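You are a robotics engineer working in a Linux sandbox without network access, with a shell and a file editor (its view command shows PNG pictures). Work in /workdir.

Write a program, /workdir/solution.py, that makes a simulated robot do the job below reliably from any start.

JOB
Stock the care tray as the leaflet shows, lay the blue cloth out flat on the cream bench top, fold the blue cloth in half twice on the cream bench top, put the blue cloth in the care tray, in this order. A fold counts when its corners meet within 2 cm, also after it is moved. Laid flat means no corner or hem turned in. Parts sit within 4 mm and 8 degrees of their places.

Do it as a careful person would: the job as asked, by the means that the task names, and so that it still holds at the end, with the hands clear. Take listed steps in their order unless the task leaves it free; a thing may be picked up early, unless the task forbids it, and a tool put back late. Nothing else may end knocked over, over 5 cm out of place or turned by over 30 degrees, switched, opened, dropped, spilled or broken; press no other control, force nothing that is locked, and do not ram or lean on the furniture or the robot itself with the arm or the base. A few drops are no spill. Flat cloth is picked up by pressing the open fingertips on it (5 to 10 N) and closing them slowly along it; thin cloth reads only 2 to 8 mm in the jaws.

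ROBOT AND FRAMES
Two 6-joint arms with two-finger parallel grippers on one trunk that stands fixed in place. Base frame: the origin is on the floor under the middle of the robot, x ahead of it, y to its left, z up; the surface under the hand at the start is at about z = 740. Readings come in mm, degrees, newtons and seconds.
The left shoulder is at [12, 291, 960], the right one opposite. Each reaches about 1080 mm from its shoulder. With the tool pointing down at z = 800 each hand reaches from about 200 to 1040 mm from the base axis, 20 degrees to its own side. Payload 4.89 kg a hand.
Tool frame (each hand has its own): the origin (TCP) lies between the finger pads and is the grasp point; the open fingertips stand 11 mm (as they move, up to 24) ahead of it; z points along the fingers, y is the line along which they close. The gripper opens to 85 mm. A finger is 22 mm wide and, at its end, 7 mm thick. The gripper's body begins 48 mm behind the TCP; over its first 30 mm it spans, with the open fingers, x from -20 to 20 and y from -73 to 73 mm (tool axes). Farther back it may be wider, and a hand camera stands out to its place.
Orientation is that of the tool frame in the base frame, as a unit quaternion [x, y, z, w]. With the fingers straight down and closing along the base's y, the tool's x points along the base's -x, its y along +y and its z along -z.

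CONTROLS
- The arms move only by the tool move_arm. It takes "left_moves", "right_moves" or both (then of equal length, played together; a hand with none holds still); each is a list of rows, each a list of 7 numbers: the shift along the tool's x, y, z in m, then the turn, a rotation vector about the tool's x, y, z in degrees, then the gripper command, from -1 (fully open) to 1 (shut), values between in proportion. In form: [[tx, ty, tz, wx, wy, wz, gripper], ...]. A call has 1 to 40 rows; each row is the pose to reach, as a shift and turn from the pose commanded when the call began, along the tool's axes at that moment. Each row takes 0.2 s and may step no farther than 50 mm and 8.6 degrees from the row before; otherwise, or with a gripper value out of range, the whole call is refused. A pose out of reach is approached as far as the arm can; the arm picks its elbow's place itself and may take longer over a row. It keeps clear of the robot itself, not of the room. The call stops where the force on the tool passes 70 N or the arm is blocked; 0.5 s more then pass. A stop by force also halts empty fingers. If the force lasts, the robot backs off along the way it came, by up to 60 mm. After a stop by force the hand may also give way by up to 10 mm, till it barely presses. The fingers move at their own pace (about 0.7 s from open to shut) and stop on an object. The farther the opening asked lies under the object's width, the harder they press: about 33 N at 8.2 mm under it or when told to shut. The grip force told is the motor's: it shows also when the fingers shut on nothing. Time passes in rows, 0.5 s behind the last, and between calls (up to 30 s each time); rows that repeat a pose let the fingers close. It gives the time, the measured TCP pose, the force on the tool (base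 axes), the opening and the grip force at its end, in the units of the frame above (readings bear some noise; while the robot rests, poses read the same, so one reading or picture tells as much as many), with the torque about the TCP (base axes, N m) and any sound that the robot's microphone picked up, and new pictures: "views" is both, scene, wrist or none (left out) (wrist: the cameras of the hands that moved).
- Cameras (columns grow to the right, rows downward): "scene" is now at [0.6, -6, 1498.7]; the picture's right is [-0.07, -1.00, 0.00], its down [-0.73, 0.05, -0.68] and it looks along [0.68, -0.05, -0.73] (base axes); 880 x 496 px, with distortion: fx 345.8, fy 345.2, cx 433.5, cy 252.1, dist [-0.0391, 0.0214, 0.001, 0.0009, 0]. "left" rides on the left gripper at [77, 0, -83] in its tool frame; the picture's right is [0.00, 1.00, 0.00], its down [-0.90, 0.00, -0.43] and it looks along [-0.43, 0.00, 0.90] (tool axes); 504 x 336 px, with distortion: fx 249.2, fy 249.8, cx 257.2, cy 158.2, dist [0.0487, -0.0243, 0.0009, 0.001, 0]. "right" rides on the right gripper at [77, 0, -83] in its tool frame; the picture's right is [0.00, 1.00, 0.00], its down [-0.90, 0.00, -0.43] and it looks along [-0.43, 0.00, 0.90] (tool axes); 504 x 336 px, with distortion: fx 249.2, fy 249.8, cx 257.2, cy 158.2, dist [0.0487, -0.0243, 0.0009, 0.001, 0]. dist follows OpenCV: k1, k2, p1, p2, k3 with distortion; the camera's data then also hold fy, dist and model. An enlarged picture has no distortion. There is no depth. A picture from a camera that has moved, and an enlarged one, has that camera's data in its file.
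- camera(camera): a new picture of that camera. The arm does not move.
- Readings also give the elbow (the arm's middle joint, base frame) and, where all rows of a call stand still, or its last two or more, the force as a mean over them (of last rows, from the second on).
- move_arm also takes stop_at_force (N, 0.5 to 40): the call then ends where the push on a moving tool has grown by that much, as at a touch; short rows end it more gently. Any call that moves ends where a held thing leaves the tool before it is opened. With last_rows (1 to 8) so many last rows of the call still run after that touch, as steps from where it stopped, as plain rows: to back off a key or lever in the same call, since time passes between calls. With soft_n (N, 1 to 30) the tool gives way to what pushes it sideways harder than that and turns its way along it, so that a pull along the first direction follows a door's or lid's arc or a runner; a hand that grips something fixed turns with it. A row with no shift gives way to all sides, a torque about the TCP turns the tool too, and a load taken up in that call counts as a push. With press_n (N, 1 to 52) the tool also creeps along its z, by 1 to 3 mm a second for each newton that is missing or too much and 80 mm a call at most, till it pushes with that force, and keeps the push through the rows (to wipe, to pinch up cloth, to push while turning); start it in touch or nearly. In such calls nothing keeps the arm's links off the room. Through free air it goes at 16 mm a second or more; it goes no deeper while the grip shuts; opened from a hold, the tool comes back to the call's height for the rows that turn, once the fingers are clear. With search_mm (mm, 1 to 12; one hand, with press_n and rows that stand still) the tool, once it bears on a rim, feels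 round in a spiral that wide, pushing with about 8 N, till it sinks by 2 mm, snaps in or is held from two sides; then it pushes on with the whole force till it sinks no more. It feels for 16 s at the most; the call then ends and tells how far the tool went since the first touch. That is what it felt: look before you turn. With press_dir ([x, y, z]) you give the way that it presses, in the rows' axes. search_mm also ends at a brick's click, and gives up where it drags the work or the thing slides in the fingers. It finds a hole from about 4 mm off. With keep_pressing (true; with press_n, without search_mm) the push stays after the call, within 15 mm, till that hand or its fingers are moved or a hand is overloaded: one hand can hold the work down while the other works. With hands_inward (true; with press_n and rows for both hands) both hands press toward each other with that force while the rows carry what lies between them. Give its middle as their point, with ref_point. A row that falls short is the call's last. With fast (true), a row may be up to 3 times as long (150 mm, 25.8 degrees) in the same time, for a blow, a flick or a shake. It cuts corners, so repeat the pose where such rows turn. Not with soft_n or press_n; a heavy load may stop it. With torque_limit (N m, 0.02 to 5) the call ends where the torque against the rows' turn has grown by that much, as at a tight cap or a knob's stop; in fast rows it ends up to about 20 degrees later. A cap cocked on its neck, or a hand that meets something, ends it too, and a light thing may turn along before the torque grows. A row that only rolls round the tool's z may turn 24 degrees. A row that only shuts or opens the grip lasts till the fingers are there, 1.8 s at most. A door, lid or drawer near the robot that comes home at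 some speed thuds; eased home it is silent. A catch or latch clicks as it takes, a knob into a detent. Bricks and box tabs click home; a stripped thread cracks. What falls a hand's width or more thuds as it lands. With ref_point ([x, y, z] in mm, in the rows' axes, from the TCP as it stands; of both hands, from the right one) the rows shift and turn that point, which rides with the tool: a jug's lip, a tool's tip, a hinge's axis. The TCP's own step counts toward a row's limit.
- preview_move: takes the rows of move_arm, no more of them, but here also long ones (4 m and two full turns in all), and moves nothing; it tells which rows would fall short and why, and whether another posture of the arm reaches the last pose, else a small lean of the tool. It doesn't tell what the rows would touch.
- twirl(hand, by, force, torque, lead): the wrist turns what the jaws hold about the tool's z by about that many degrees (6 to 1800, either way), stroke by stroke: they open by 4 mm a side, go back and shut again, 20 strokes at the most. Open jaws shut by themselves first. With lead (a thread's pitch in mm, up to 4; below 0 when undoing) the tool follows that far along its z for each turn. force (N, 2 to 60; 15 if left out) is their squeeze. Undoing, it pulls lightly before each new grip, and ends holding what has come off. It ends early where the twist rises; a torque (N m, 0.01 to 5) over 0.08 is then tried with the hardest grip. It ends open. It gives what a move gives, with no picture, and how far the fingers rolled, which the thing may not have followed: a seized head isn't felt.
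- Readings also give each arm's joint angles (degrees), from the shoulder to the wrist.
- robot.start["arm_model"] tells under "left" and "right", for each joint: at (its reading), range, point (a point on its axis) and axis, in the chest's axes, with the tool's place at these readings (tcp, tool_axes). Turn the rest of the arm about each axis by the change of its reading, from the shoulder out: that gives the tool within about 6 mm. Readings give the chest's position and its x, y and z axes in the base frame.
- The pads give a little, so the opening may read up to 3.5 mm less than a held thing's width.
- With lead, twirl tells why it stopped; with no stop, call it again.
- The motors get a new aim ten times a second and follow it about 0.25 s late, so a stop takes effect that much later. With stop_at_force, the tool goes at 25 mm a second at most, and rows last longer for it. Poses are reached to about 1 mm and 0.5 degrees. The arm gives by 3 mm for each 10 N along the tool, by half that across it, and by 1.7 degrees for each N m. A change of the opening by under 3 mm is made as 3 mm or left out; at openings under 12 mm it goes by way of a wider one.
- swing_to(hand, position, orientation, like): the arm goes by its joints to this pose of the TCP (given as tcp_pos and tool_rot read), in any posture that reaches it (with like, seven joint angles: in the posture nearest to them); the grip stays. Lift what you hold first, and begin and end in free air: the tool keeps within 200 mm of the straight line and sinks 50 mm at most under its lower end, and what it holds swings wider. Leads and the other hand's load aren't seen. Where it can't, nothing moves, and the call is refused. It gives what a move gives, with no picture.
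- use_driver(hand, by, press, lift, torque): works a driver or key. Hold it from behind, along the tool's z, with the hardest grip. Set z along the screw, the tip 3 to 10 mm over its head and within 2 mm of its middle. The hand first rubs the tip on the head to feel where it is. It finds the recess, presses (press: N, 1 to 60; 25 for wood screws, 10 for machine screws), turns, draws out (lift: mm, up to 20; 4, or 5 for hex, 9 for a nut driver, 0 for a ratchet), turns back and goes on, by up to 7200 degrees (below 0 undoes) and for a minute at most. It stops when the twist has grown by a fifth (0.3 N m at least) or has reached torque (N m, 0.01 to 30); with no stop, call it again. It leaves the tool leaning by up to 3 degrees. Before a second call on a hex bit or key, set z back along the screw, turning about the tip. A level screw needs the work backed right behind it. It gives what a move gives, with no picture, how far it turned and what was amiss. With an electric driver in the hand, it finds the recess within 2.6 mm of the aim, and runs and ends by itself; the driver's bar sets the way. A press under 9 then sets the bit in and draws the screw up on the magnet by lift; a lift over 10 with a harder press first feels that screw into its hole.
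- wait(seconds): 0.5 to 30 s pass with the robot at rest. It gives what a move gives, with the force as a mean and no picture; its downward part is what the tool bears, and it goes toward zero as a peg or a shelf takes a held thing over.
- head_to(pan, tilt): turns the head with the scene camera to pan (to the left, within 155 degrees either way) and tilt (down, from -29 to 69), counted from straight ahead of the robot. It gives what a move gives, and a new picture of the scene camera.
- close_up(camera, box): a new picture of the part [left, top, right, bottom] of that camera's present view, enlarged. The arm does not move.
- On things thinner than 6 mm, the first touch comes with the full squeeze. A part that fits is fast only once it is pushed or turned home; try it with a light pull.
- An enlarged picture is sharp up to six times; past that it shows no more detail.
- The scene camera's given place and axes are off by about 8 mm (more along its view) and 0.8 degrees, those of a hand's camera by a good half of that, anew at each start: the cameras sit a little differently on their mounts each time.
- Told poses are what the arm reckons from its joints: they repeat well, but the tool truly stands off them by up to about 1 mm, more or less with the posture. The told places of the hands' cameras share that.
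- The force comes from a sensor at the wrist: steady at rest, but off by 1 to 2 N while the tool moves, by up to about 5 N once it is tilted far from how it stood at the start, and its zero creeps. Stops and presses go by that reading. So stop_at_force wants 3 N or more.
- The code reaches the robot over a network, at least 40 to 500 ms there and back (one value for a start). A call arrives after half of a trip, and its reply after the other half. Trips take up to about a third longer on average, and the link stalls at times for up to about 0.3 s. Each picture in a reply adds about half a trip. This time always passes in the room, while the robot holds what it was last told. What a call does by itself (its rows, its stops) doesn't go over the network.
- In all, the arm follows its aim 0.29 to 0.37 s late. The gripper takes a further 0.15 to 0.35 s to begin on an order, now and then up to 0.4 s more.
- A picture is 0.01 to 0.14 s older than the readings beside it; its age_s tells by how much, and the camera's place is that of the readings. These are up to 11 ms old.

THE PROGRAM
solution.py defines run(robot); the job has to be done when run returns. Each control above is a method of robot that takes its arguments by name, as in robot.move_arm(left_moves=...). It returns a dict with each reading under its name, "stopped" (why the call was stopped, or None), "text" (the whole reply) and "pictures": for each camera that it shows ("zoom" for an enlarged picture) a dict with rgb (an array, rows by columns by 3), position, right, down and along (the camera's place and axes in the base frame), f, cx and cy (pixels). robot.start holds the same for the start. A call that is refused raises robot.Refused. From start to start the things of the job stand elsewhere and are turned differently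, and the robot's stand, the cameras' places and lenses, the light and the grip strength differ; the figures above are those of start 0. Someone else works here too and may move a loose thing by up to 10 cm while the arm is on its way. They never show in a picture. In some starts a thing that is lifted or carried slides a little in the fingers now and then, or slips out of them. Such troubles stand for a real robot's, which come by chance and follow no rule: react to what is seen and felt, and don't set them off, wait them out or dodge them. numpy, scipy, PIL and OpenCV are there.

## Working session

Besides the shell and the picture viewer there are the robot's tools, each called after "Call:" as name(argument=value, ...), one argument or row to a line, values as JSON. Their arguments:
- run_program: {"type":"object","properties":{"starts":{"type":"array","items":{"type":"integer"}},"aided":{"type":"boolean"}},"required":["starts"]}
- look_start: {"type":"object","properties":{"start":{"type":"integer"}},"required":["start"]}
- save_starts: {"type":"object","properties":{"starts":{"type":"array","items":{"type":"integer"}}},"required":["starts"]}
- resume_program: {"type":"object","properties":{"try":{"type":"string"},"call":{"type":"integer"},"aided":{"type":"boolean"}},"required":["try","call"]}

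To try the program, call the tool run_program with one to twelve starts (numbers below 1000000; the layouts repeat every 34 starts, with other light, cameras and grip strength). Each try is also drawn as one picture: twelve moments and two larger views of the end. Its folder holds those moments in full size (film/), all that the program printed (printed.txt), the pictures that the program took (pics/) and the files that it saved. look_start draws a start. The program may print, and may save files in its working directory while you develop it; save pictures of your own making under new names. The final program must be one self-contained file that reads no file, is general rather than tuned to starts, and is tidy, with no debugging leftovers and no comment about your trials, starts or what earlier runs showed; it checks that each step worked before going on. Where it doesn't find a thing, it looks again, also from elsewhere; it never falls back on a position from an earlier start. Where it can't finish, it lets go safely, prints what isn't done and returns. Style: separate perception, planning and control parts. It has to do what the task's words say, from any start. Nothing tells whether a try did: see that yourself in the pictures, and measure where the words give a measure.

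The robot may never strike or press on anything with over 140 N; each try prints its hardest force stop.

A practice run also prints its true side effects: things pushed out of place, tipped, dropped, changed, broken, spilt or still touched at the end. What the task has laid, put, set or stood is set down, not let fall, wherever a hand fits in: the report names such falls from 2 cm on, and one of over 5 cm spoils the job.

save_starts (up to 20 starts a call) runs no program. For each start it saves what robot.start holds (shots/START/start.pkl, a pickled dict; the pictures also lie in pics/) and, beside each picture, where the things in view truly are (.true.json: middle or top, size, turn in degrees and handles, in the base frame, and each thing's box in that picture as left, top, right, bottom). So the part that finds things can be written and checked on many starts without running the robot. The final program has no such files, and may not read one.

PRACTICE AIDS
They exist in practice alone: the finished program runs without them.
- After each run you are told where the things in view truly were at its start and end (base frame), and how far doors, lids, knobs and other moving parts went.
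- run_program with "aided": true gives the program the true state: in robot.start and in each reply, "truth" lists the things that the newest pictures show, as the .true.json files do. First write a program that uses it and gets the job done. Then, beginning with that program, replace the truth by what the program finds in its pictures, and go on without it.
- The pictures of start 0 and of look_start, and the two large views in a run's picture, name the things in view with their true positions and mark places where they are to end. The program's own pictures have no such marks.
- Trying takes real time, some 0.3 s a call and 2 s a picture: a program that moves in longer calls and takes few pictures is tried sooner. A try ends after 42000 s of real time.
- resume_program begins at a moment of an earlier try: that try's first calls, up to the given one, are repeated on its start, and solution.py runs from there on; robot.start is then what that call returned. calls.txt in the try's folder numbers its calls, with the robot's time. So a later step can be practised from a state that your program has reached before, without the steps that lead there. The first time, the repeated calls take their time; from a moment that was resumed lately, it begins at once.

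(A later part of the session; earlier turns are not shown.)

```bash
cd /workdir && wc -l src/*.py && cat src/j_fold_plans.py
```

```text
   104 src/a_geometry.py
   150 src/b_things.py
   125 src/c_view.py
   238 src/d_room.py
   212 src/e_items.py
   212 src/f_cloth.py
   235 src/g_arms.py
   143 src/h_grasps.py
   324 src/i_cloth_plans.py
   211 src/j_fold_plans.py
   124 src/m_control.py
   504 src/p_stock.py
   453 src/q_cloth.py
    34 src/r_run.py
   115 src/z_debug.py
  3184 total


# The cloth is folded from the bench's front edge, where a hem that overhangs can be clasped by its two faces.
OVERHANG, EDGE_GAP, CLASP_INSET, PARTING = 16.0, 1.2, 14.0, 16.0
CLOSING = np.linspace(65.0, 0.0, 14)
# The way of a hem that is folded over: how far along and how high it is, as shares of its whole way, and the shares
# of the fingers' first and last tilt.
ARCH = ((0, 0, 1, 0), (0, 0.025, 1, 0), (0.12, 0.18, 0.6, 0), (0.3, 0.35, 0.2, 0),
        (0.5, 0.42, 0, 0.5), (0.75, 0.26, 0, 1), (0.94, 0.06, 0, 1), (1, 0, 0, 1))
# The way up with the folded cloth: how far in and how high the fingertips are, and the share of their first tilt.
ASCENT = ((0, 0, 1), (0, 7, 1), (25, 50, 0.6), (75, 115, 0.1))
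# The way down into the tray: how far before the end and how high the fingertips are, and the share of their last tilt.
# It is longer than the folded cloth, so that all layers are drawn taut.
DESCENT = ((136, 134, 0), (114, 112, 0.2), (76, 84, 0.7), (41, 50, 1), (16, 12, 1), (0, 9, 1))
# The way of the opened fingers that brush a hem out of their grip: toward its edge, and up.
LEAVING = ((PARTING / 2, 0), (14, 6), (27, 9), (27, 60))

# How a hand clasps a hem: by how much its fingers point aside, on which side its camera is,
# and by how much its fingers point down.
Clasp = namedtuple("Clasp", "skew camera tilt")
# A frame that the fingertips pass, with its u toward the cloth; and how much of its first tilt and of its last one
# the hand has there, counted from upright.
Pass = namedtuple("Pass", "frame first last")
# The poses of the open hand on its way under the hem, of the hand while it shuts, of the hand with the cloth, and of
# the hand that has let go; or all these by hand.
Clasping = namedtuple("Clasping", "cost coming closing going leaving")


def clasp_pose(frame, clasp, opening=0.0):
    """The fingertips on the frame's v, with their lowest edge at its height."""
    along, side = heading(frame.yaw + clasp.skew), clasp.camera * heading(frame.yaw + clasp.skew + 90)
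    turn, aside = rotation(frame.axes[1] * clasp.tilt), math.sin(math.radians(clasp.skew))
    tip = frame.point(0, 10 * aside, (opening / 2 + 7) * abs(turn[2, 2]))
    return Pose(tip - turn @ (fingertip_lead(opening) * along + 11 * abs(aside) * frame.axes[0]),
                turn @ np.column_stack([side, cross(along, side), along]))


def under_hem(frame, clasp, opening, shift=(0, 0, 0)):
    """The open hand with its lower finger where it is in the clasp, or shifted from there in the frame's axes."""
    shut, upward = clasp_pose(frame, clasp), rotation(frame.axes[1] * clasp.tilt) @ UP
    return Pose(shut.p + shut.R[:, 2] * (fingertip_lead(0) - fingertip_lead(opening)) + upward * opening / 2 + shift @ frame.axes,
                shut.R)


def scooping(frame, clasp):
    """The open hand comes down before the hem, reaches under it, and raises it along its arc on the lower finger."""
    shifts = ((-28, 0, 20), (-24, 0, -20), (0, 0, -31), (0, 0, -20), (-7, 0, -7), (-7, 0, 1), (0, 0, 0))
    return ([clasp_pose(Placed(frame.point(70, 0, 150), frame.yaw), clasp._replace(tilt=85))]
            + [under_hem(frame, clasp, CLOSING[0], shift) for shift in shifts])


def clasp_ways(arm, world, passes, last_tilts, leaving):
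    """The ways for one hand to clasp the hem at the first pass and take it through the others."""
    ways = []
    for skew, camera in itertools.product(range(-50, 51, 10), (1, -1)):
        for tilt in (26, 33, 40, 46, 52):
            clasp = Clasp(skew, camera, tilt)
            coming, shut = scooping(passes[0].frame, clasp), clasp_pose(passes[0].frame, clasp)
            if (all(arm.slack(pose) > 3 for pose in coming + [shut]) and min(map(arm.own_gap, coming[2:4] + [shut])) > 4
                    and not world.shuns(coming[0]) and not world.shuns(shut)):
                break
        else:
            continue
        for rank, last in enumerate(last_tilts):
            going = [clasp_pose(each.frame, clasp._replace(tilt=90 + each.first * (tilt - 90) + each.last * (last - 90)))
                     for each in passes]
            gone = [clasp_pose(frame, clasp._replace(tilt=last), PARTING) for frame in leaving]
            if (all(arm.slack(pose) > 8 for pose in gone + going[1:])
                    and all(world.clearance(arm.spheres(pose, PARTING)) > 4 for pose in gone + going[:0:-1])):
                closing = [under_hem(passes[0].frame, clasp, opening) for opening in CLOSING]
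                ways.append(Clasping(0.03 * (tilt - 26) ** 2 + 0.04 * skew ** 2 + 5 * rank, coming, closing, going, gone))
                break
    return ways


def plan_clasping(arms, world, passes, last_tilts, way):
    """The best way for both hands to clasp a hem and take it through their passes, or None.

    way: 1 if the opened fingers are to brush the hem down along the last pass's u, -1 if against it."""
    ways = []
    for hand in HANDS:
        end = passes[hand][-1].frame
        leaving = [Placed(end.point(way * u, 0, height), end.yaw) for u, height in LEAVING]
        ways.append(clasp_ways(arms[hand], world, passes[hand], last_tilts, leaving))
    for pair in sorted(itertools.product(*ways), key=lambda pair: pair[0].cost + pair[1].cost):
        costs, coming, closing, going, gone = (dict(zip(HANDS, each)) for each in zip(*pair))
        spheres = [arms[hand].spheres(coming[hand][-1], CLOSING[0]) for hand in HANDS]
        if (gap_between(*spheres) > 12 and min(map(world.clearance, spheres)) > 3
                and clear_way(arms, world, {hand: coming[hand] + going[hand] + gone[hand] for hand in HANDS})):
            return Clasping(sum(costs.values()), coming, closing, going, gone)
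    return None


def clasp_places(bench, corners):
    """By hand: the frame of its clasp, and the near and the far corner of its side.

    corners: anticlockwise from the near left one."""
    return {hand: (Placed(bench.point(-EDGE_GAP, bench.local(near)[1] - side * CLASP_INSET, -2), bench.yaw), near, far)
            for hand, side, near, far in (("left", 1, corners[0], corners[3]), ("right", -1, corners[1], corners[2]))}


def plan_fold(arms, world, corners):
    """The best way to lay the near corners on the far ones, or None."""
    passes, yaw = {}, bearing(corners[3] - corners[2]) - 90
    for hand, (start, near, far) in clasp_places(world.bench, corners).items():
        depth, inset, _ = -start.local(near)
        way, turn = Placed(far, yaw).point(-depth - 3, inset, 9) - start.centre, wrap(yaw - start.yaw)
        passes[hand] = [Pass(Placed(start.centre + share * way + UP * height * norm(way), start.yaw + share * turn), first, last)
                        for share, height, first, last in ARCH]
    return plan_clasping(arms, world, passes, (105, 90, 78), 1)


def plan_stowing(arms, world, corners):
    """The best way to lift the folded cloth by its near side and lay it into the compartment, or None."""
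    places, tray = clasp_places(world.bench, corners), world.tray
    start = Placed(np.mean([frame.centre for frame, _, _ in places.values()], 0), world.bench.yaw)
    turns = sorted((wrap(tray.yaw + quarter - start.yaw) for quarter in (0, 90, 180, 270)), key=abs)[:3]
    for turn, aside in itertools.product(turns, (0, 9, -9, 18, -18)):
        end = Placed(Placed(tray.compartment(), start.yaw + turn).point(-46, aside), start.yaw + turn)
        first, last = start.point(95, 0, 2), end.point(136, 0, -Tray.FLOOR)
        crossed = world.distance(np.linspace(first, last, 12) + UP * 120).min() < 70
        over = [(Placed(first + share * (last - first) + UP * (275 if crossed else 200), start.yaw + share * turn), 0, 0)
                for share in np.linspace(0, 1, 2 + int(abs(turn) // 15))]
        up = [(Placed(start.point(u, 0, height), start.yaw), share, 0) for u, height, share in ASCENT]
        down = [(Placed(end.point(u, 0, height), end.yaw), 0, share) for u, height, share in DESCENT]
        passes = {hand: [Pass(Placed(frame.point(*start.local(places[hand][0].centre)), frame.yaw), *tilts)
                         for frame, *tilts in up + over + down] for hand in HANDS}
        plan = plan_clasping(arms, world, passes, (78, 90, 100), -1)
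        if plan:
            return plan._replace(cost=plan.cost + abs(aside) + 0.3 * abs(turn))
    return None


def lane_corners(bench, across, width, length):
    return np.array([bench.point(u - OVERHANG, across + side * width / 2)
                     for u, side in ((0, 1), (0, -1), (length, -1), (length, 1))])


def plan_lanes(arms, world, near, width, length, planner):
    """Places along the front edge where a cloth of this size can overhang for the planner's move, the best first."""
    bench, lanes = world.bench, []
    present, tray = bench.local(near)[1], bench.local(world.tray.centre)[1]
    for across in tray + np.sign(present - tray) * np.arange(0, 700, 12):
        corners = lane_corners(bench, across, width, length)
        margin = things_margin(world, np.linspace(corners, np.roll(corners, 1, 0), 8)).min()
        if len(lanes) == 4 or margin > 150 or bench.inset(corners[2:]).min() < 5:
            break
        plan = margin > 14 and planner(arms, world, corners)
        if plan:
            lanes.append((plan.cost + 0.6 * max(40 - margin, 0), across))
    return [across for _, across in sorted(lanes)]


def pin_ways(arm, points, turns):
    """Costs and poses for shut fingertips that go through the points while they turn with the cloth."""
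    ways, far = [], int(np.argmax([apart(point, arm.base) for point in points]))
    for aside, pitch in itertools.product((0, 45, -45, 90, -90), (0, 10, 20, 30)):
        yaw = bearing(points[far] - arm.base) + aside - turns[far]
        poses = [air_pose(arm, point, tool_axes(yaw + turn, pitch), 12) for point, turn in zip(points, turns)]
        if all(poses):
            ways.append((max(strain(arm, pose) for pose in poses) + abs(lean_of(poses[-1]) - lean_of(poses[0])), poses))
    return ways


def plan_pinning(arms, world, tracks, turns):
    """The cost and the stations for two fingertips that follow one of the pairs of tracks, each given with its cost."""
    options = []
    for cost, pair in tracks:
        for order in (pair, pair[::-1]):
            ways = [pin_ways(arms[hand], points, turns) for hand, points in zip(HANDS, order)]
            options += [(cost + left[0] + right[0], {"left": left[1], "right": right[1]})
                        for left, right in itertools.product(*ways)]
    return cheapest(arms, world, options)


def pin_places(corners):
    axes = Placed(corners[0], bearing(corners[0] - corners[1]) - 90).axes
    return corners + ((39, -20, 0), (39, 20, 0), (-21, 21, 0), (-21, -21, 0)) @ axes


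def plan_shift(arms, world, corners, across):
    """A pinning that slides and turns the cloth till its first side lies along the front edge, or None."""
    hem = Placed((corners[0] + corners[1]) / 2, bearing(corners[0] - corners[1]) - 90)
    first, turn = Placed(corners.mean(0), hem.yaw), wrap(world.bench.yaw - hem.yaw)
    way = Placed(world.bench.point(12, across), world.bench.yaw).point(*hem.local(first.centre)) - first.centre
    shares, shape = np.linspace(0, 1, 2 + int(abs(turn) // 10)), first.local(corners)
    away = unit(at(first.centre - world.tray.centre))
    for detour in (0, 25, 50, 80):
        frames = [Placed(first.centre + share * way + away * detour * math.sin(math.pi * share), first.yaw + share * turn)
                  for share in shares]
        for frame in frames[1:-1]:
            frame.centre += world.bench.axes[0] * max(0, 6 - world.bench.local(frame.centre + shape @ frame.axes)[:, 0].min())
        if all(things_margin(world, frame.centre + shape @ frame.axes).min() > 12 for frame in frames[1:-1]):
            break
    tracks = [[frame.point(*pin) for frame in frames] for pin in first.local(pin_places(corners))]
    pushed = max(way @ first.axes[0], 0)
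    return plan_pinning(arms, world, ((2 * abs(turn) + 2 * pushed, tracks[:2]), (20 + 10 * (turn < 0), tracks[1::2]),
                                      (20 + 10 * (turn > 0), tracks[::2])), shares * turn)


def plan_pull(arms, world, corners, overhang=OVERHANG):
    """A pinning that pulls the first side straight out over the front edge, or None."""
    inward, pulls = world.bench.axes[0], world.bench.local(corners[:2])[:, 0] + overhang + 2.5
    pins = pin_places(corners)[:2] + (overhang - OVERHANG) * inward
    return plan_pinning(arms, world, [(0, [[pin, pin - pull * inward] for pin, pull in zip(pins, pulls)])], (0, 0))


def plan_draw_back(arms, world, corners, length):
    """A pinning that draws the cloth away from the front edge by its far side, or None."""
    tracks = [[pin, pin + length * world.bench.axes[0]] for pin in pin_places(corners)[2:]]
    return plan_pinning(arms, world, [(0, tracks)], (0, 0))
```

```bash
cd /workdir && cat mk.sh res.sh dx.sh gp.sh lg.sh final.py && cat exp/t_spread.py
```

```text
#!/bin/bash
cd /workdir; cat src/[a-x]_*.py src/z_debug.py exp/$1.py > solution.py; python3 -c "exec(open('solution.py').read().replace('open(\"log.txt\"','open(\"/dev/null\"'))" && date
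#!/bin/bash
# usage: res.sh NAME RUNDIR... : build solution.py for resuming; calibrations of all given runs are embedded
cd /workdir; N=$1; shift
python3 - "$@" > exp/_pre.py <<'P'
import sys,pickle,base64
out=[]
for r in sys.argv[1:]:
    s=int(r.split('_start')[1]); cal=pickle.load(open('runs/%s/cal.pkl'%r,'rb'))
    if len(cal)>3: st=cal[3]
    else:
        st=pickle.load(open('shots/%d/start.pkl'%s,'rb')); st={'arm_model':st['arm_model'],'chest position':st['chest position'],'pictures':{'scene':{'position':st['pictures']['scene']['position']}}}
    out.append((cal[:3],st,cal[4] if len(cal)>4 else False))
print('import base64\nPRE=pickle.loads(base64.b64decode(%r))'%base64.b64encode(pickle.dumps(out)))
print('''
class Proxy:
    def __init__(self, robot, start): self._r, self.start = robot, start
    def __getattr__(self, k): return getattr(self._r, k)
def resumed(robot):
    T = robot.head_to(pan=-5, tilt=48)["truth"]
    c = [t for t in T if t["name"] == "care tray" and "centre" in t][0]
    (mounts, refs, pl), st, stocked = min(PRE, key=lambda e: apart(e[0][2][1][0], c["centre"]) * 0.1 + abs(wrap(e[0][2][1][1] - c["yaw"])))
    world = World(); control = Control(Proxy(robot, {**robot.start, **st}), world); survey = Survey(control); _N[0] = 1
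    control.mounts, survey.references = mounts, refs
    world.bench, world.tray, world.leaflet = Bench(*pl[0]), Tray(at(c["centre"], BENCH_Z), c["yaw"]), Leaflet(*pl[2])
    control.rest(); T = control.call("camera", camera="scene")["truth"]
    for k in LEAFLET_ORDER:
        t = truth(k.name)
        if stocked: world.stocked.append(k)
        elif t: world.items[k] = Item(k, at(t["centre"], BENCH_Z), UP)
    return control, survey
''')
P
cat exp/_pre.py exp/$N.py > exp/_all.py; ./mk.sh _all
#!/bin/bash
cd /workdir; (cat exp/d_head.py; echo "    $1"; echo "  except Exception: print(traceback.format_exc())") > exp/d2.py; ./res.sh d2 077_start66 077_start67 077_start68 077_start70 077_start71 077_start69
#!/bin/bash
W=175 ./lg.sh "$1" 'GAP (fold|stow)|scooped|FLAT|BOTCH' | sed -E 's/^[0-9]+ #[0-9]+ //; s/GAP //; s/ sil (\[[0-9,]*\]) \[[0-9,]*\]/ \1/; s/(\.[0-9])[0-9]/\1/g' | paste -sd' ' | sed 's/== /\n/g; s/scooped/|/g'
#!/bin/bash
# usage: lg.sh RUN PATTERN [NLINES]  : filtered logs
cd /workdir; for d in runs/$1; do echo "== ${d#runs/}"; grep -E "$2" $d/log.txt | grep -v "^ *File\|STOP stopped in row .* the force on the tool ch" | sed -E 's/\.0*([], )])/\1/g; s/(worktop|wood|beeswax|touch-up) //; s/^ +//' | cut -c1-${W:-130} | tail -${3:-100}; done
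"""builds final/solution.py from src, without the debug lines, and checks names"""
import glob,re,ast,builtins,os,sys
s=''.join(open(f).read() for f in sorted(glob.glob('/workdir/src/[a-x]_*.py')))
pat=re.compile(r'(?<![\w.])(note|truth|show|hang|hung|report|bl|save_cal|own|drawn)\(')
keep=[]
for l in s.split('\n'):
    if pat.search(l):
        if not re.match(r' *(t = truth|t, known = truth|note\(|if .*: note\(|show\(|hung\(|report\(|save_cal\()',l): print('?? ',l)
    else: keep.append(l)
s='\n'.join(keep); os.makedirs('/workdir/final',exist_ok=True); open('/workdir/final/solution.py','w').write(s)
tree=ast.parse(s); G={}; exec(s,G)
loads=[n.id for n in ast.walk(tree) if isinstance(n,ast.Name) and isinstance(n.ctx,ast.Load)]
attrs=[n.attr for n in ast.walk(tree) if isinstance(n,ast.Attribute) and isinstance(n.ctx,ast.Load)]
print('unused globals',[g for g in G if g not in loads and not g.startswith('__') and g!='run'])
for c in [n for n in tree.body if isinstance(n,ast.ClassDef)]:
    u=[k for k in vars(G[c.name]) if not k.startswith('__') and k not in attrs]
    u+=[n.attr for n in ast.walk(c) if isinstance(n,ast.Attribute) and isinstance(n.ctx,ast.Store) and n.attr not in attrs]
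    if u: print('unused in',c.name,u)
for f in [n for n in tree.body if isinstance(n,ast.FunctionDef)]+[m for c in tree.body if isinstance(c,ast.ClassDef) for m in c.body if isinstance(m,ast.FunctionDef)]:
    st={n.id for n in ast.walk(f) if isinstance(n,ast.Name) and isinstance(n.ctx,ast.Store)}|{a.arg for a in ast.walk(f) if isinstance(a,ast.arg)}|{n.name for n in ast.walk(f) if isinstance(n,(ast.FunctionDef,ast.ExceptHandler)) and n is not f and n.name}
    ld={n.id for n in ast.walk(f) if isinstance(n,ast.Name) and isinstance(n.ctx,ast.Load)}
    a=ld-st-set(G)-set(dir(builtins)); b=st-ld-{'_','self','cls'}
    if a or b: print(f.name,'undefined',a,'unused',b)
L=s.split('\n'); print(len(L),'lines; over 130:',sum(len(l)>130 for l in L))
if 'use' in sys.argv: open('/workdir/solution.py','w').write(s)
import sys; sys.path.insert(0,'/workdir/exp')
from t_fringe import *
def spreads(o):
    plan = Plan.around(o.centre, 175, o.centre[2], 0.5)
    border = plan.cell(o.points)[:, ::-1].round().astype(np.int32)
    inside = cv2.fillPoly(np.zeros(plan.points.shape[:2], np.uint8), [border], 1) > 0
    shading = np.nan_to_num(tones(o.view.colours(plan.points)[..., 1:].mean(-1)))
    even = ndimage.gaussian_gradient_magnitude(shading, 2.4) < 0.03 * plan.step
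    top = plan.points[ndimage.binary_dilation(largest_part(ndimage.binary_opening(inside & even, iterations=2)),np.ones((3,3)),iterations=4)]
    out=[]; Q=o.quadrangle()[0]
    for i,c in enumerate(Q):
        b=bearing(unit(c-Q[i-1])+unit(c-Q[(i+1)%4])); near=o.points[np.linalg.norm(o.points-c,axis=1)<35]
        T=[near[np.argmax(near@heading(b+t))] for t in(-30,30)]+[top[np.argmax(top@heading(b))]]
        out.append(max(side_lengths(np.array(T))))
    return np.array(out),Q
R=[]
for name,k,gap,v,o in allcases():
    s,Q=spreads(o); R.append((k,-gap,name,s,Q,o))
for k,g,name,s,Q,o in sorted(R,key=lambda r:r[:3]):
    if k==3: print(name,-g,'s%.0f/%.0f c%.0f'%(s[np.argmin(Q[:,0]+Q[:,1]*(-1 if name.endswith('83') else 1))],s.max(),o.top_shortfall()),end=' | ')
for K in 1,2: print('\n',K,[(-g,int(s.max())) for k,g,name,s,Q,o in sorted(R,key=lambda r:r[:3]) if k==K])
```

```bash
cd /workdir && cat src/q_cloth.py
```

```text
def part(stations, first, last):
    return {hand: poses[first:last] for hand, poses in stations.items()}


class ClothHandling:
    """Looks at the cloth, pinches it and lays it down."""

    def __init__(self, control, survey):
        self.control, self.survey, self.world, self.arms = control, survey, control.world, control.arms
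        self.near = None

    def find(self):
        """Finds the cloth anywhere on the bench, from the head."""
        control, world = self.control, self.world
        control.rest()
        for aside in (0, 350, -350):
            view = control.turn_head(world.bench.point(250, aside))
            points = spot_cloth(view, self.survey.reference(view), world.bench)
            if points is not None:
                return at(points.mean(0), BENCH_Z)
        raise Trouble("the blue cloth was not found")

    def look(self, distance=480, height=2.0):
        """The cloth's whole outline, from a hand's camera."""
        control, views = self.control, []
        for attempt in range(5):
            if self.near is None:
                self.near, views = self.find(), []
            hand = self.survey.overlook(self.near, distance + 20 * attempt, sights=(-18, -28, -5))
            if hand:
                box = self.near + 0.45 * distance * np.array([(x, y, 0) for x in (-1, 1) for y in (-1, 1)])
                whole = control.look(hand)
                views = [control.enlarge(whole, box), whole] + views
                outline = see_cloth(views, [self.survey.reference(view) for view in views], self.near, self.world.bench,
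                                    BENCH_Z + height)
                if outline.whole:
                    self.near = at(outline.centre, BENCH_Z)
                    show(outline, views)
                    self.survey.watch_tray(whole)
                    self.survey.watch_edge(whole, self.near)
                    return outline
            self.near = at(outline.centre, BENCH_Z) if hand and outline.area > 4000 else None
        raise Trouble("the blue cloth could not be seen whole")

    def hover(self, poses, opening, height=HOVER):
        """Brings the hands over their poses; a hand without one goes to rest."""
        control = self.control
        control.rest([hand for hand in HANDS if hand not in poses])
        goals = {hand: Pose(pose.p + UP * height, pose.R) for hand, pose in poses.items()}
        for aside in (0, 90, 180):
            for hand in sorted(goals, key=lambda hand: norm(control.pose(hand).p - goals[hand].p)):
                back = unit(at(self.arms[hand].base - goals[hand].p)) + UP * 0.3
                control.travel(hand, Pose(goals[hand].p + aside * back, goals[hand].R), opening)
            stations = {hand: [control.pose(hand), goals[hand]] for hand in goals}
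            if (max(norm(first.p - last.p) for first, last in stations.values()) < 1.1 * aside + 5
                    and clear_way(self.arms, self.world, stations)):
                if not (aside and control.move({hand: [goal] for hand, goal in goals.items()})):
                    return True
        self.world.shunned += poses.values()
        note("NOHOVER")
        return False

    def unmoved(self, outline):
        """Whether the hands' cameras see the flat cloth where it was."""
        views = [self.control.look(hand) for hand in HANDS]
        return outline.agrees(views, [self.survey.reference(view) for view in views])

    def pinch(self, poses, opening, force=6, thickness=2.0):
        """Presses the open fingertips on the cloth and closes them. True if all hands have some of it."""
        control = self.control
        control.move({hand: [Pose(pose.p + UP * thickness, pose.R)] for hand, pose in poses.items()}, 18)
        control.play({hand: [control.pose(hand)] * 4 for hand in poses}, dict.fromkeys(poses, [opening] * 3 + [0.0]),
                     press_n=force)
        control.play({hand: [Pose(control.pose(hand).p + UP * 4, control.pose(hand).R)] * 3 for hand in poses})
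        note("pinched", [(hand, control.opening(hand), control.state[hand + "_grip_force"], lean_of(poses[hand])) for hand in poses])
        return self.holding(poses)

    def holding(self, hands):
        return all(self.control.asked[hand] < 1 < self.control.opening(hand) + 0.1 for hand in hands)

    def release(self, hands, opening=36.0, force=None):
        """Opens the fingers and lifts them; pressing while they open smooths out what they have gathered."""
        control = self.control
        if force:
            control.play({hand: [control.pose(hand)] * 3 for hand in hands}, dict.fromkeys(hands, (0.0, 0.0, opening)),
                         press_n=force)
        else:
            control.grip(hands, opening)
        control.lift(hands, 60, 20)

    def follow(self, stations, pace=30.0):
        """Carries the cloth through the stations. False if a hand has lost it or was stopped."""
        stopped = self.control.move(stations, pace)
        if stopped or not self.holding(stations): note("LOST", [self.control.opening(hand) for hand in stations])
        return not stopped and self.holding(stations)

    def shift(self, outline, stations):
        """Pins all layers of the cloth under the fingertips and slides it. False if it was left as it lay."""
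        control = self.control
        if not (self.hover({hand: poses[0] for hand, poses in stations.items()}, 0.0) and self.unmoved(outline)):
            return False
        control.move({hand: [Pose(poses[0].p + UP * 6, poses[0].R)] for hand, poses in stations.items()}, 18)
        legs = {hand: list(zip(poses, poses[1:])) for hand, poses in stations.items()}
        longest = max(apart(first.p, last.p) for first, last in itertools.chain(*legs.values()))
        count, paths = min(34 // len(legs["left"]), 2 + int(longest / 7)), {}
        for hand, poses in stations.items():
            path = [pose for leg in legs[hand] for pose in self.arms[hand].between(*leg, count)]
            paths[hand] = [Pose(pose.p + UP * 6, pose.R) for pose in [poses[0]] * 4 + path + [poses[-1]] * 2]
        control.play(paths, press_n=14)
        note("SHIFT", [(lean_of(p[0]), lean_of(p[-1]), control.pose(h).p - p[-1].p) for h, p in stations.items()])
        control.lift(HANDS, 50, 25)
        return True


class Spreading(ClothHandling):
    """Lays the cloth out flat."""

    def __init__(self, control, survey):
        super().__init__(control, survey)
        self.site = self.lines = self.planned_for = None
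        self.marks, self.missed, self.random = [], [], np.random.default_rng(0)

    def choose_site(self):
        if self.planned_for is not self.world.tray:
            self.site, self.planned_for = plan_site(self.arms, self.world), self.world.tray
            if self.site is None:
                raise Trouble("there is no room to spread the cloth")
            self.lines = trail_lines(self.arms, self.world, self.site)
            note("site", self.site.centre, self.site.yaw)

    def lay_flat(self, rounds=40):
        """Returns the outline of the flat cloth."""
        self.world.heap, areas, scrapes = None, [], 0
        for _ in range(rounds):
            outline = self.smooth(self.look())
            if outline.is_open() and outline.is_flat(2.5):
                note("FLAT")
                return outline
            scrapes = scrapes + 1 if scrapes < 2 and outline.is_open() and self.scrape(outline) else 0
            if scrapes:
                continue
            self.choose_site()
            areas = areas + [outline.area] if len(self.marks) == 2 else []
            stuck = len(areas) >= 3 and areas[-1] < min(1.05 * max(areas[:-2]), 0.75 * CLOTH_SIDE ** 2)
            choices = choose_tips(outline, self.marks, self.missed, stuck, self.random)
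            if not any(self.spread(outline, choice) if len(choice) == 2 else self.trail(*choice[0]) for choice in choices):
                raise Trouble("the cloth is out of reach")
        raise Trouble("the cloth is not laid out flat")

    def smooth(self, outline):
        """Draws the corners of an open cloth outward till it is flat. Returns its outline."""
        done = []
        while len(done) < 4 and outline.is_open():
            corners = outline.corners()
            if outline.is_flat() and not any(unsmoothed(corners, done)):
                break
            held = np.mean([mark.point for mark in self.marks], 0) if self.marks and not done else None
            plans = ((side, plan_smoothing(self.arms, self.world, outline, side, pull))
                     for side in smoothing_order(corners, held, done) for pull in (12, 4, 0))
            side, stations = next((plan for plan in plans if plan[1]), (0, None))
            if not stations:
                break
            done.append(bearing(corners[(side + 1) % 4] - corners[side]) - 90)
            note("SMOOTH", done[-1], own() is not None and [int(np.argmin(np.linalg.norm(own() - p[0].p, axis=1))) for p in stations.values()], apart(*[p.p for p in stations["left"][1:]]))
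            if self.hover({hand: poses[0] for hand, poses in stations.items()}, 0.0) and self.unmoved(outline):
                self.slide(stations)
            outline = self.look()
        return outline

    def slide(self, stations):
        """Slides the fingertips to their second station under a light push, skims on to their third, and pats there."""
        control = self.control
        control.move({hand: [Pose(poses[0].p + UP * 3, poses[0].R)] for hand, poses in stations.items()}, 18)
        shifts = {hand: poses[1].p - poses[0].p for hand, poses in stations.items()}
        shares = np.r_[0, 0, np.linspace(0, 1, 2 + int(max(map(norm, shifts.values())) / 5)), 1]
        control.play({hand: [Pose(control.pose(hand).p + share * shift, control.pose(hand).R) for share in shares]
                      for hand, shift in shifts.items()}, press_n=3)
        control.move({hand: [Pose(control.pose(hand).p + pose.p - poses[1].p + UP * 4.5, pose.R) for pose in poses[1:]]
                      for hand, poses in stations.items()}, 8)
        control.play({hand: [control.pose(hand)] * 3 for hand in stations}, press_n=6)
        control.lift(stations, 50, 25)

    def scrape(self, outline):
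        """Lets a corner that is tucked under hang over the front edge and draws it back, which turns it out.

        False if there is no such corner or no way to."""
        arms, world, corners = self.arms, self.world, outline.corners()
        ear, index = max((outline.bluntness(corner), index) for index, corner in enumerate(corners))
        lanes = plan_lanes(arms, world, outline.centre, CLOTH_SIDE, CLOTH_SIDE, plan_fold) if ear >= SMALLEST_EAR else []
        shifts = [plan_shift(arms, world, np.roll(corners, -first, 0), lane) for first in (index, index - 1) for lane in lanes[:1]]
        note("SCRAPE", ear, lanes, [bool(s) for s in shifts])
        if not any(shifts):
            return False
        self.marks = []
        if self.shift(outline, min(filter(None, shifts), key=lambda shift: shift[0])[1]):
            self.near, overhang = world.bench.point(HALF, lanes[0]), 1.4 * max(ear, 20) + 18
            outline = self.look()
            corners = np.array([outline.whole_corner(corner) for corner in corners_from(outline, world.bench.yaw + 180)])
            pull = abs(world.bench.local(corners[:2])[:, 0]).max() < 45 and plan_pull(arms, world, corners, overhang)
            if pull and self.shift(outline, pull[1]):
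                outline = self.look()
                draw = plan_draw_back(arms, world, corners_from(outline, world.bench.yaw + 180), overhang + 25)
                if draw:
                    self.shift(outline, draw[1])
        return True

    def take(self, stations, opening):
        """Pinches the cloth at the first stations. If that fails, notes where, and lets go."""
        control = self.control
        firsts = {hand: poses[0] for hand, poses in stations.items()}
        if self.hover(firsts, opening) and self.pinch(firsts, opening):
            self.missed, self.marks = [], []
            return True
        self.missed += [poses[0].p for hand, poses in stations.items() if not self.holding([hand])]
        shut = [hand for hand in stations if control.asked[hand] < 1]
        if shut:
            self.release(shut, opening)
        return False

    def trail(self, tip, belief):
        """Takes the cloth by a tip and trails it out on the bench. False if there is no way to."""
        stations = plan_trail(self.arms, self.world, self.lines, bite(self.world, tip, 20))
        note("TRAIL", tip.point, tip.angle, belief, stations and list(stations))
        if stations and self.take(stations, TRAIL.opening):
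            self.trail_along(stations, belief)
        return bool(stations)

    def trail_along(self, stations, belief):
        (hand, poses), = stations.items()
        laid = self.follow({hand: poses[1:-3]}) and self.follow({hand: poses[-3:]}, 25)
        if not laid and self.holding([hand]):
            self.lower(hand)
        self.release([hand])
        self.marks = [Mark(at(poses[-1].p, BENCH_Z), belief)] if laid else []
        self.near = at(poses[-1].p + poses[-3].p, 2 * BENCH_Z) / 2 if laid else None

    def lower(self, hand):
        now = self.control.pose(hand)
        self.control.move({hand: [Pose(at(now.p, min(now.p[2], BENCH_Z + 50)), now.R)]}, 25, stop_at_force=15)

    def recover(self):
        """After a carry has gone wrong: one hand lets go, and the other trails out what it still holds."""
        control = self.control
        keeper = max(HANDS, key=lambda hand: self.holding([hand]))
        control.grip([OTHER[keeper]], PINCH_OPENING)
        control.lift([OTHER[keeper]], 60)
        control.rest([OTHER[keeper]])
        self.choose_site()
        stations = self.holding([keeper]) and plan_trail_on(self.arms, self.world, self.lines, keeper, control.pose(keeper))
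        note("RECOVER", keeper, bool(stations))
        if stations:
            self.trail_along(stations, 0.5)
        else:
            if self.holding([keeper]):
                self.lower(keeper)
            self.release([keeper])
            self.near, self.marks = None, []

    def spread(self, outline, choice):
        """Takes the cloth by two tips, draws it taut and lays it on the site. False if there is no way to."""
        tips = [tip for tip, _ in choice]
        stations = plan_spread(self.arms, self.world, self.site, outline, tips)
        note("SPREAD", [(tip.point[:2], tip.angle, belief) for tip, belief in choice], apart(tips[0].point, tips[1].point), bool(stations))
        if stations and self.take(stations, SPREAD.opening):
            down = (self.follow({hand: poses[1:-3] for hand, poses in stations.items()})
                    and self.stretch({hand: poses[-4:] for hand, poses in stations.items()}))
            if down and self.follow({hand: poses[1:] for hand, poses in down.items()}, 25):
                self.release(HANDS, 48.0, 5)
                self.near = self.site.centre
                for hand, poses in stations.items():
                    belief = min(choice, key=lambda each: apart(each[0].point, poses[0].p))[1]
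                    self.marks.append(Mark(at(down[hand][-1].p, BENCH_Z), belief))
            else:
                self.recover()
        return bool(stations)

    def stretch(self, stations):
        """Parts the hands till the cloth pulls on them. Returns the stations for that span, or None if it is lost."""
        control = self.control
        slack = control.force("right") - control.force("left")
        for _ in range(15):
            wider = self.widened(stations, 6)
            if not wider:
                break
            control.move({hand: poses[:1] * 2 for hand, poses in wider.items()})
            tension = (control.force("right") - control.force("left") - slack) @ self.site.axes[1] / 2
            if not self.holding(HANDS):
                return None
            if tension < 1.5:
                stations = wider
            if tension > 0.6:
                break
        note("   tension", _, apart(stations["left"][-1].p, stations["right"][-1].p), tension if wider else None, control.opening("left"), control.opening("right"))
        return stations

    def widened(self, stations, extra):
        """The stations with the hands farther apart, by moving the hand that has more room. None if neither has."""
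        options = []
        for hand, side in (("left", 1), ("right", -1)):
            poses = [Pose(pose.p + side * extra * self.site.axes[1], pose.R) for pose in stations[hand]]
            room = min(min(self.arms[hand].slack(pose) for pose in poses), free_margin(self.world, at(poses[-1].p, BENCH_Z)) - 20)
            options.append((room, dict(stations, **{hand: poses})))
        room, wider = max(options, key=lambda option: option[0])
        return wider if room > 2 else None


class Folding(Spreading):
    """Folds the flat cloth twice and lays it in the tray."""
    STEPS = ("lay the cloth out flat", "fold it in half", "fold it in half again", "put it in the tray")

    def __init__(self, control, survey):
        super().__init__(control, survey)
        self.steps_done, self.turned = 0, 0.0

    def run(self, attempts=5):
        for attempt in range(attempts):
            try:
                return self.go_through()
            except Botched as botch:
                if attempt == attempts - 1:
                    raise
                note("BOTCHED", botch)
                print(f"Beginning again with the cloth: {botch}.")

    def go_through(self):
        self.steps_done, self.marks = 0, []
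        outline, ahead = self.lay_flat(), self.world.bench.yaw
        self.steps_done = 1
        outline = self.fold(outline, [ahead + 150, ahead + 210], 480)
        self.check(outline.is_oblong(HALF, CLOTH_SIDE, 17), "the corners of the first fold do not meet")
        outline = self.fold(outline, [ahead + 90, ahead - 90], 400)
        self.check(outline.is_oblong(HALF, HALF, 11.5), "the corners of the second fold do not meet")
        outline = self.stow(outline, ahead + self.turned)
        self.check(outline.is_oblong(HALF, HALF, 15) and self.world.tray.holds(outline.points),
                   "it does not lie folded in the tray")

    def check(self, good, fault):
        if not good:
            raise Botched(fault)
        self.steps_done += 1

    def bring_to_edge(self, outline, sides, planner, distance):
        """Slides the cloth till a side that faces one of the bearings overhangs.

        Returns its outline, and its corners as if none of them drooped."""
        arms, world, lanes = self.arms, self.world, None
        for _ in range(5):
            choices = [corners_from(outline, side) for side in sides]
            insets = world.bench.local(choices[0][:2])[:, 0]
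            if lanes and abs(insets - 12).max() < 20:
                pulled = choices[0] - np.outer(insets[[0, 1, 1, 0]] + OVERHANG, world.bench.axes[0])
                pull = planner(arms, world, pulled) and plan_pull(arms, world, choices[0])
                if pull and self.shift(outline, pull[1]):
                    outline = self.look(distance)
                    return outline, np.vstack([pulled[:2], corners_from(outline, sides[0])[2:]])
                lanes = lanes[1:] + lanes[:1]
            lanes = lanes or plan_lanes(arms, world, outline.centre, *side_lengths(choices[0])[:2], planner)
            shifts = [(plan_shift(arms, world, corners, lane), side)
                      for corners, side in zip(choices, sides) for lane in lanes[:1]]
            if not any(shift for shift, _ in shifts):
                world.shunned = []
                raise Botched("the cloth cannot be slid to the bench's edge")
            (_, stations), side = min((each for each in shifts if each[0]), key=lambda each: each[0][0])
            if self.shift(outline, stations):
                sides, self.turned = [world.bench.yaw + 180], self.turned + wrap(world.bench.yaw + 180 - side)
                self.near = world.bench.point(apart(*choices[0][1:3]) / 2, lanes[0])
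            outline = self.look(distance)
            report("shifted", world.bench, outline)
        raise Botched("the cloth does not stay at the bench's edge")

    def take_hem(self, outline, sides, planner, distance):
        """Brings a side of the cloth to the edge and clasps it. Returns the planner's plan and the cloth's corners."""
        self.turned = 0.0
        for _ in range(4):
            outline, corners = self.bring_to_edge(outline, sides, planner, distance)
            plan = planner(self.arms, self.world, corners)
            if plan and self.clasp(outline, plan):
                self.world.shunned = []
                return plan, corners
            outline, sides = self.look(distance), [self.world.bench.yaw + 180]
        raise Botched("the hands do not get hold of the hem")

    def clasp(self, outline, plan):
        """Takes the overhanging hem between the fingers. Unless both hands have it, they back out again."""
        control = self.control
        note("CLASP", plan.cost, self.world.bench.local(corners_from(outline, self.world.bench.yaw + 180))[:, :2].round(), "true", bl())
        if not (self.hover({hand: poses[0] for hand, poses in plan.coming.items()}, CLOSING[0], 0) and self.unmoved(outline)):
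            return False
        stopped = control.move(part(plan.coming, 1, 2), 30) or control.move(part(plan.coming, 2, None), 9)
        if not stopped:
            note("scooped", ["%.0f/%.0f" % (math.degrees(math.asin(q[0].R[:, 2] @ self.world.bench.axes[1])), math.degrees(math.acos(abs(q[0].R[2, 1])))) for q in plan.going.values()])
            control.play({hand: poses + poses[-1:] for hand, poses in plan.closing.items()},
                         dict.fromkeys(HANDS, np.r_[CLOSING[1:], 0, 0]))
            note("clasped", [(control.opening(h), norm(control.force(h))) for h in HANDS], bl(True))
            if self.holding(HANDS):
                return True
        self.world.shunned += [plan.going[hand][0] for hand in HANDS if not self.holding([hand])]
        if not stopped:
            control.play({hand: poses[::-1] for hand, poses in plan.closing.items()}, dict.fromkeys(HANDS, CLOSING[::-1]))
        control.move({hand: poses[1::-1] for hand, poses in plan.coming.items()}, 12)
        return False

    def carry(self, stations, pace):
        if not self.follow(stations, pace):
            self.recover()
            raise Botched("it has slipped from the fingers")

    def let_go(self, plan):
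        self.control.move(part(plan.leaving, 0, 1), 2.1, dict.fromkeys(HANDS, PARTING))
        self.control.move(part(plan.leaving, 1, None), 8)

    def fold(self, outline, sides, distance):
        """Folds the cloth in half, from a side that faces one of the bearings. Returns its outline."""
        control = self.control
        plan, corners = self.take_hem(outline, sides, plan_fold, distance)
        self.carry(part(plan.going, 1, -2), 22)
        for hand, corner, side in (("left", corners[3], 1), ("right", corners[2], -1)):
            view = control.look(hand)
            drift = corner_drift(view, self.survey.reference(view), corner, self.world.bench.yaw + 45 * side)
            note("PIC", _N[0], "drift", drift, bl())
            for poses in (plan.going, plan.leaving):
                poses[hand] = [Pose(pose.p + drift, pose.R) for pose in poses[hand]]
        self.follow(part(plan.going, -2, None), 14)
        note("down", bl(True))
        self.let_go(plan)
        self.near = np.average(corners, 0, (1, 1, 3, 3))
        outline = self.look(0.8 * distance)
        report("fold", self.world.bench, outline); note("at", bl())
        return outline

    def stow(self, outline, side):
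        """Lays the folded cloth in the compartment, held by the side that faces a bearing. Returns its outline."""
        world = self.world
        plan, _ = self.take_hem(outline, [side], plan_stowing, 300)
        self.carry(part(plan.going, 1, -len(DESCENT)), 22)
        planned_for = world.tray
        self.survey.glance_at_tray()
        if world.tray is not planned_for:
            for hand, poses in itertools.product(HANDS, (plan.going, plan.leaving)):
                poses[hand] = moved_with(poses[hand][-1 - len(DESCENT):], planned_for, world.tray)
            if not clear_way(self.arms, world, {hand: plan.going[hand] + plan.leaving[hand] for hand in HANDS}):
                self.recover()
                raise Botched("the tray has been moved")
        self.carry(part(plan.going, -1 - len(DESCENT), -2), 14)
        self.follow(part(plan.going, -2, None), 10)
        hung()
        self.let_go(plan)
        self.near = at(world.tray.compartment(), BENCH_Z)
        outline = self.look(330, 10)
        report("stow", self.world.bench, outline)
        return outline
```

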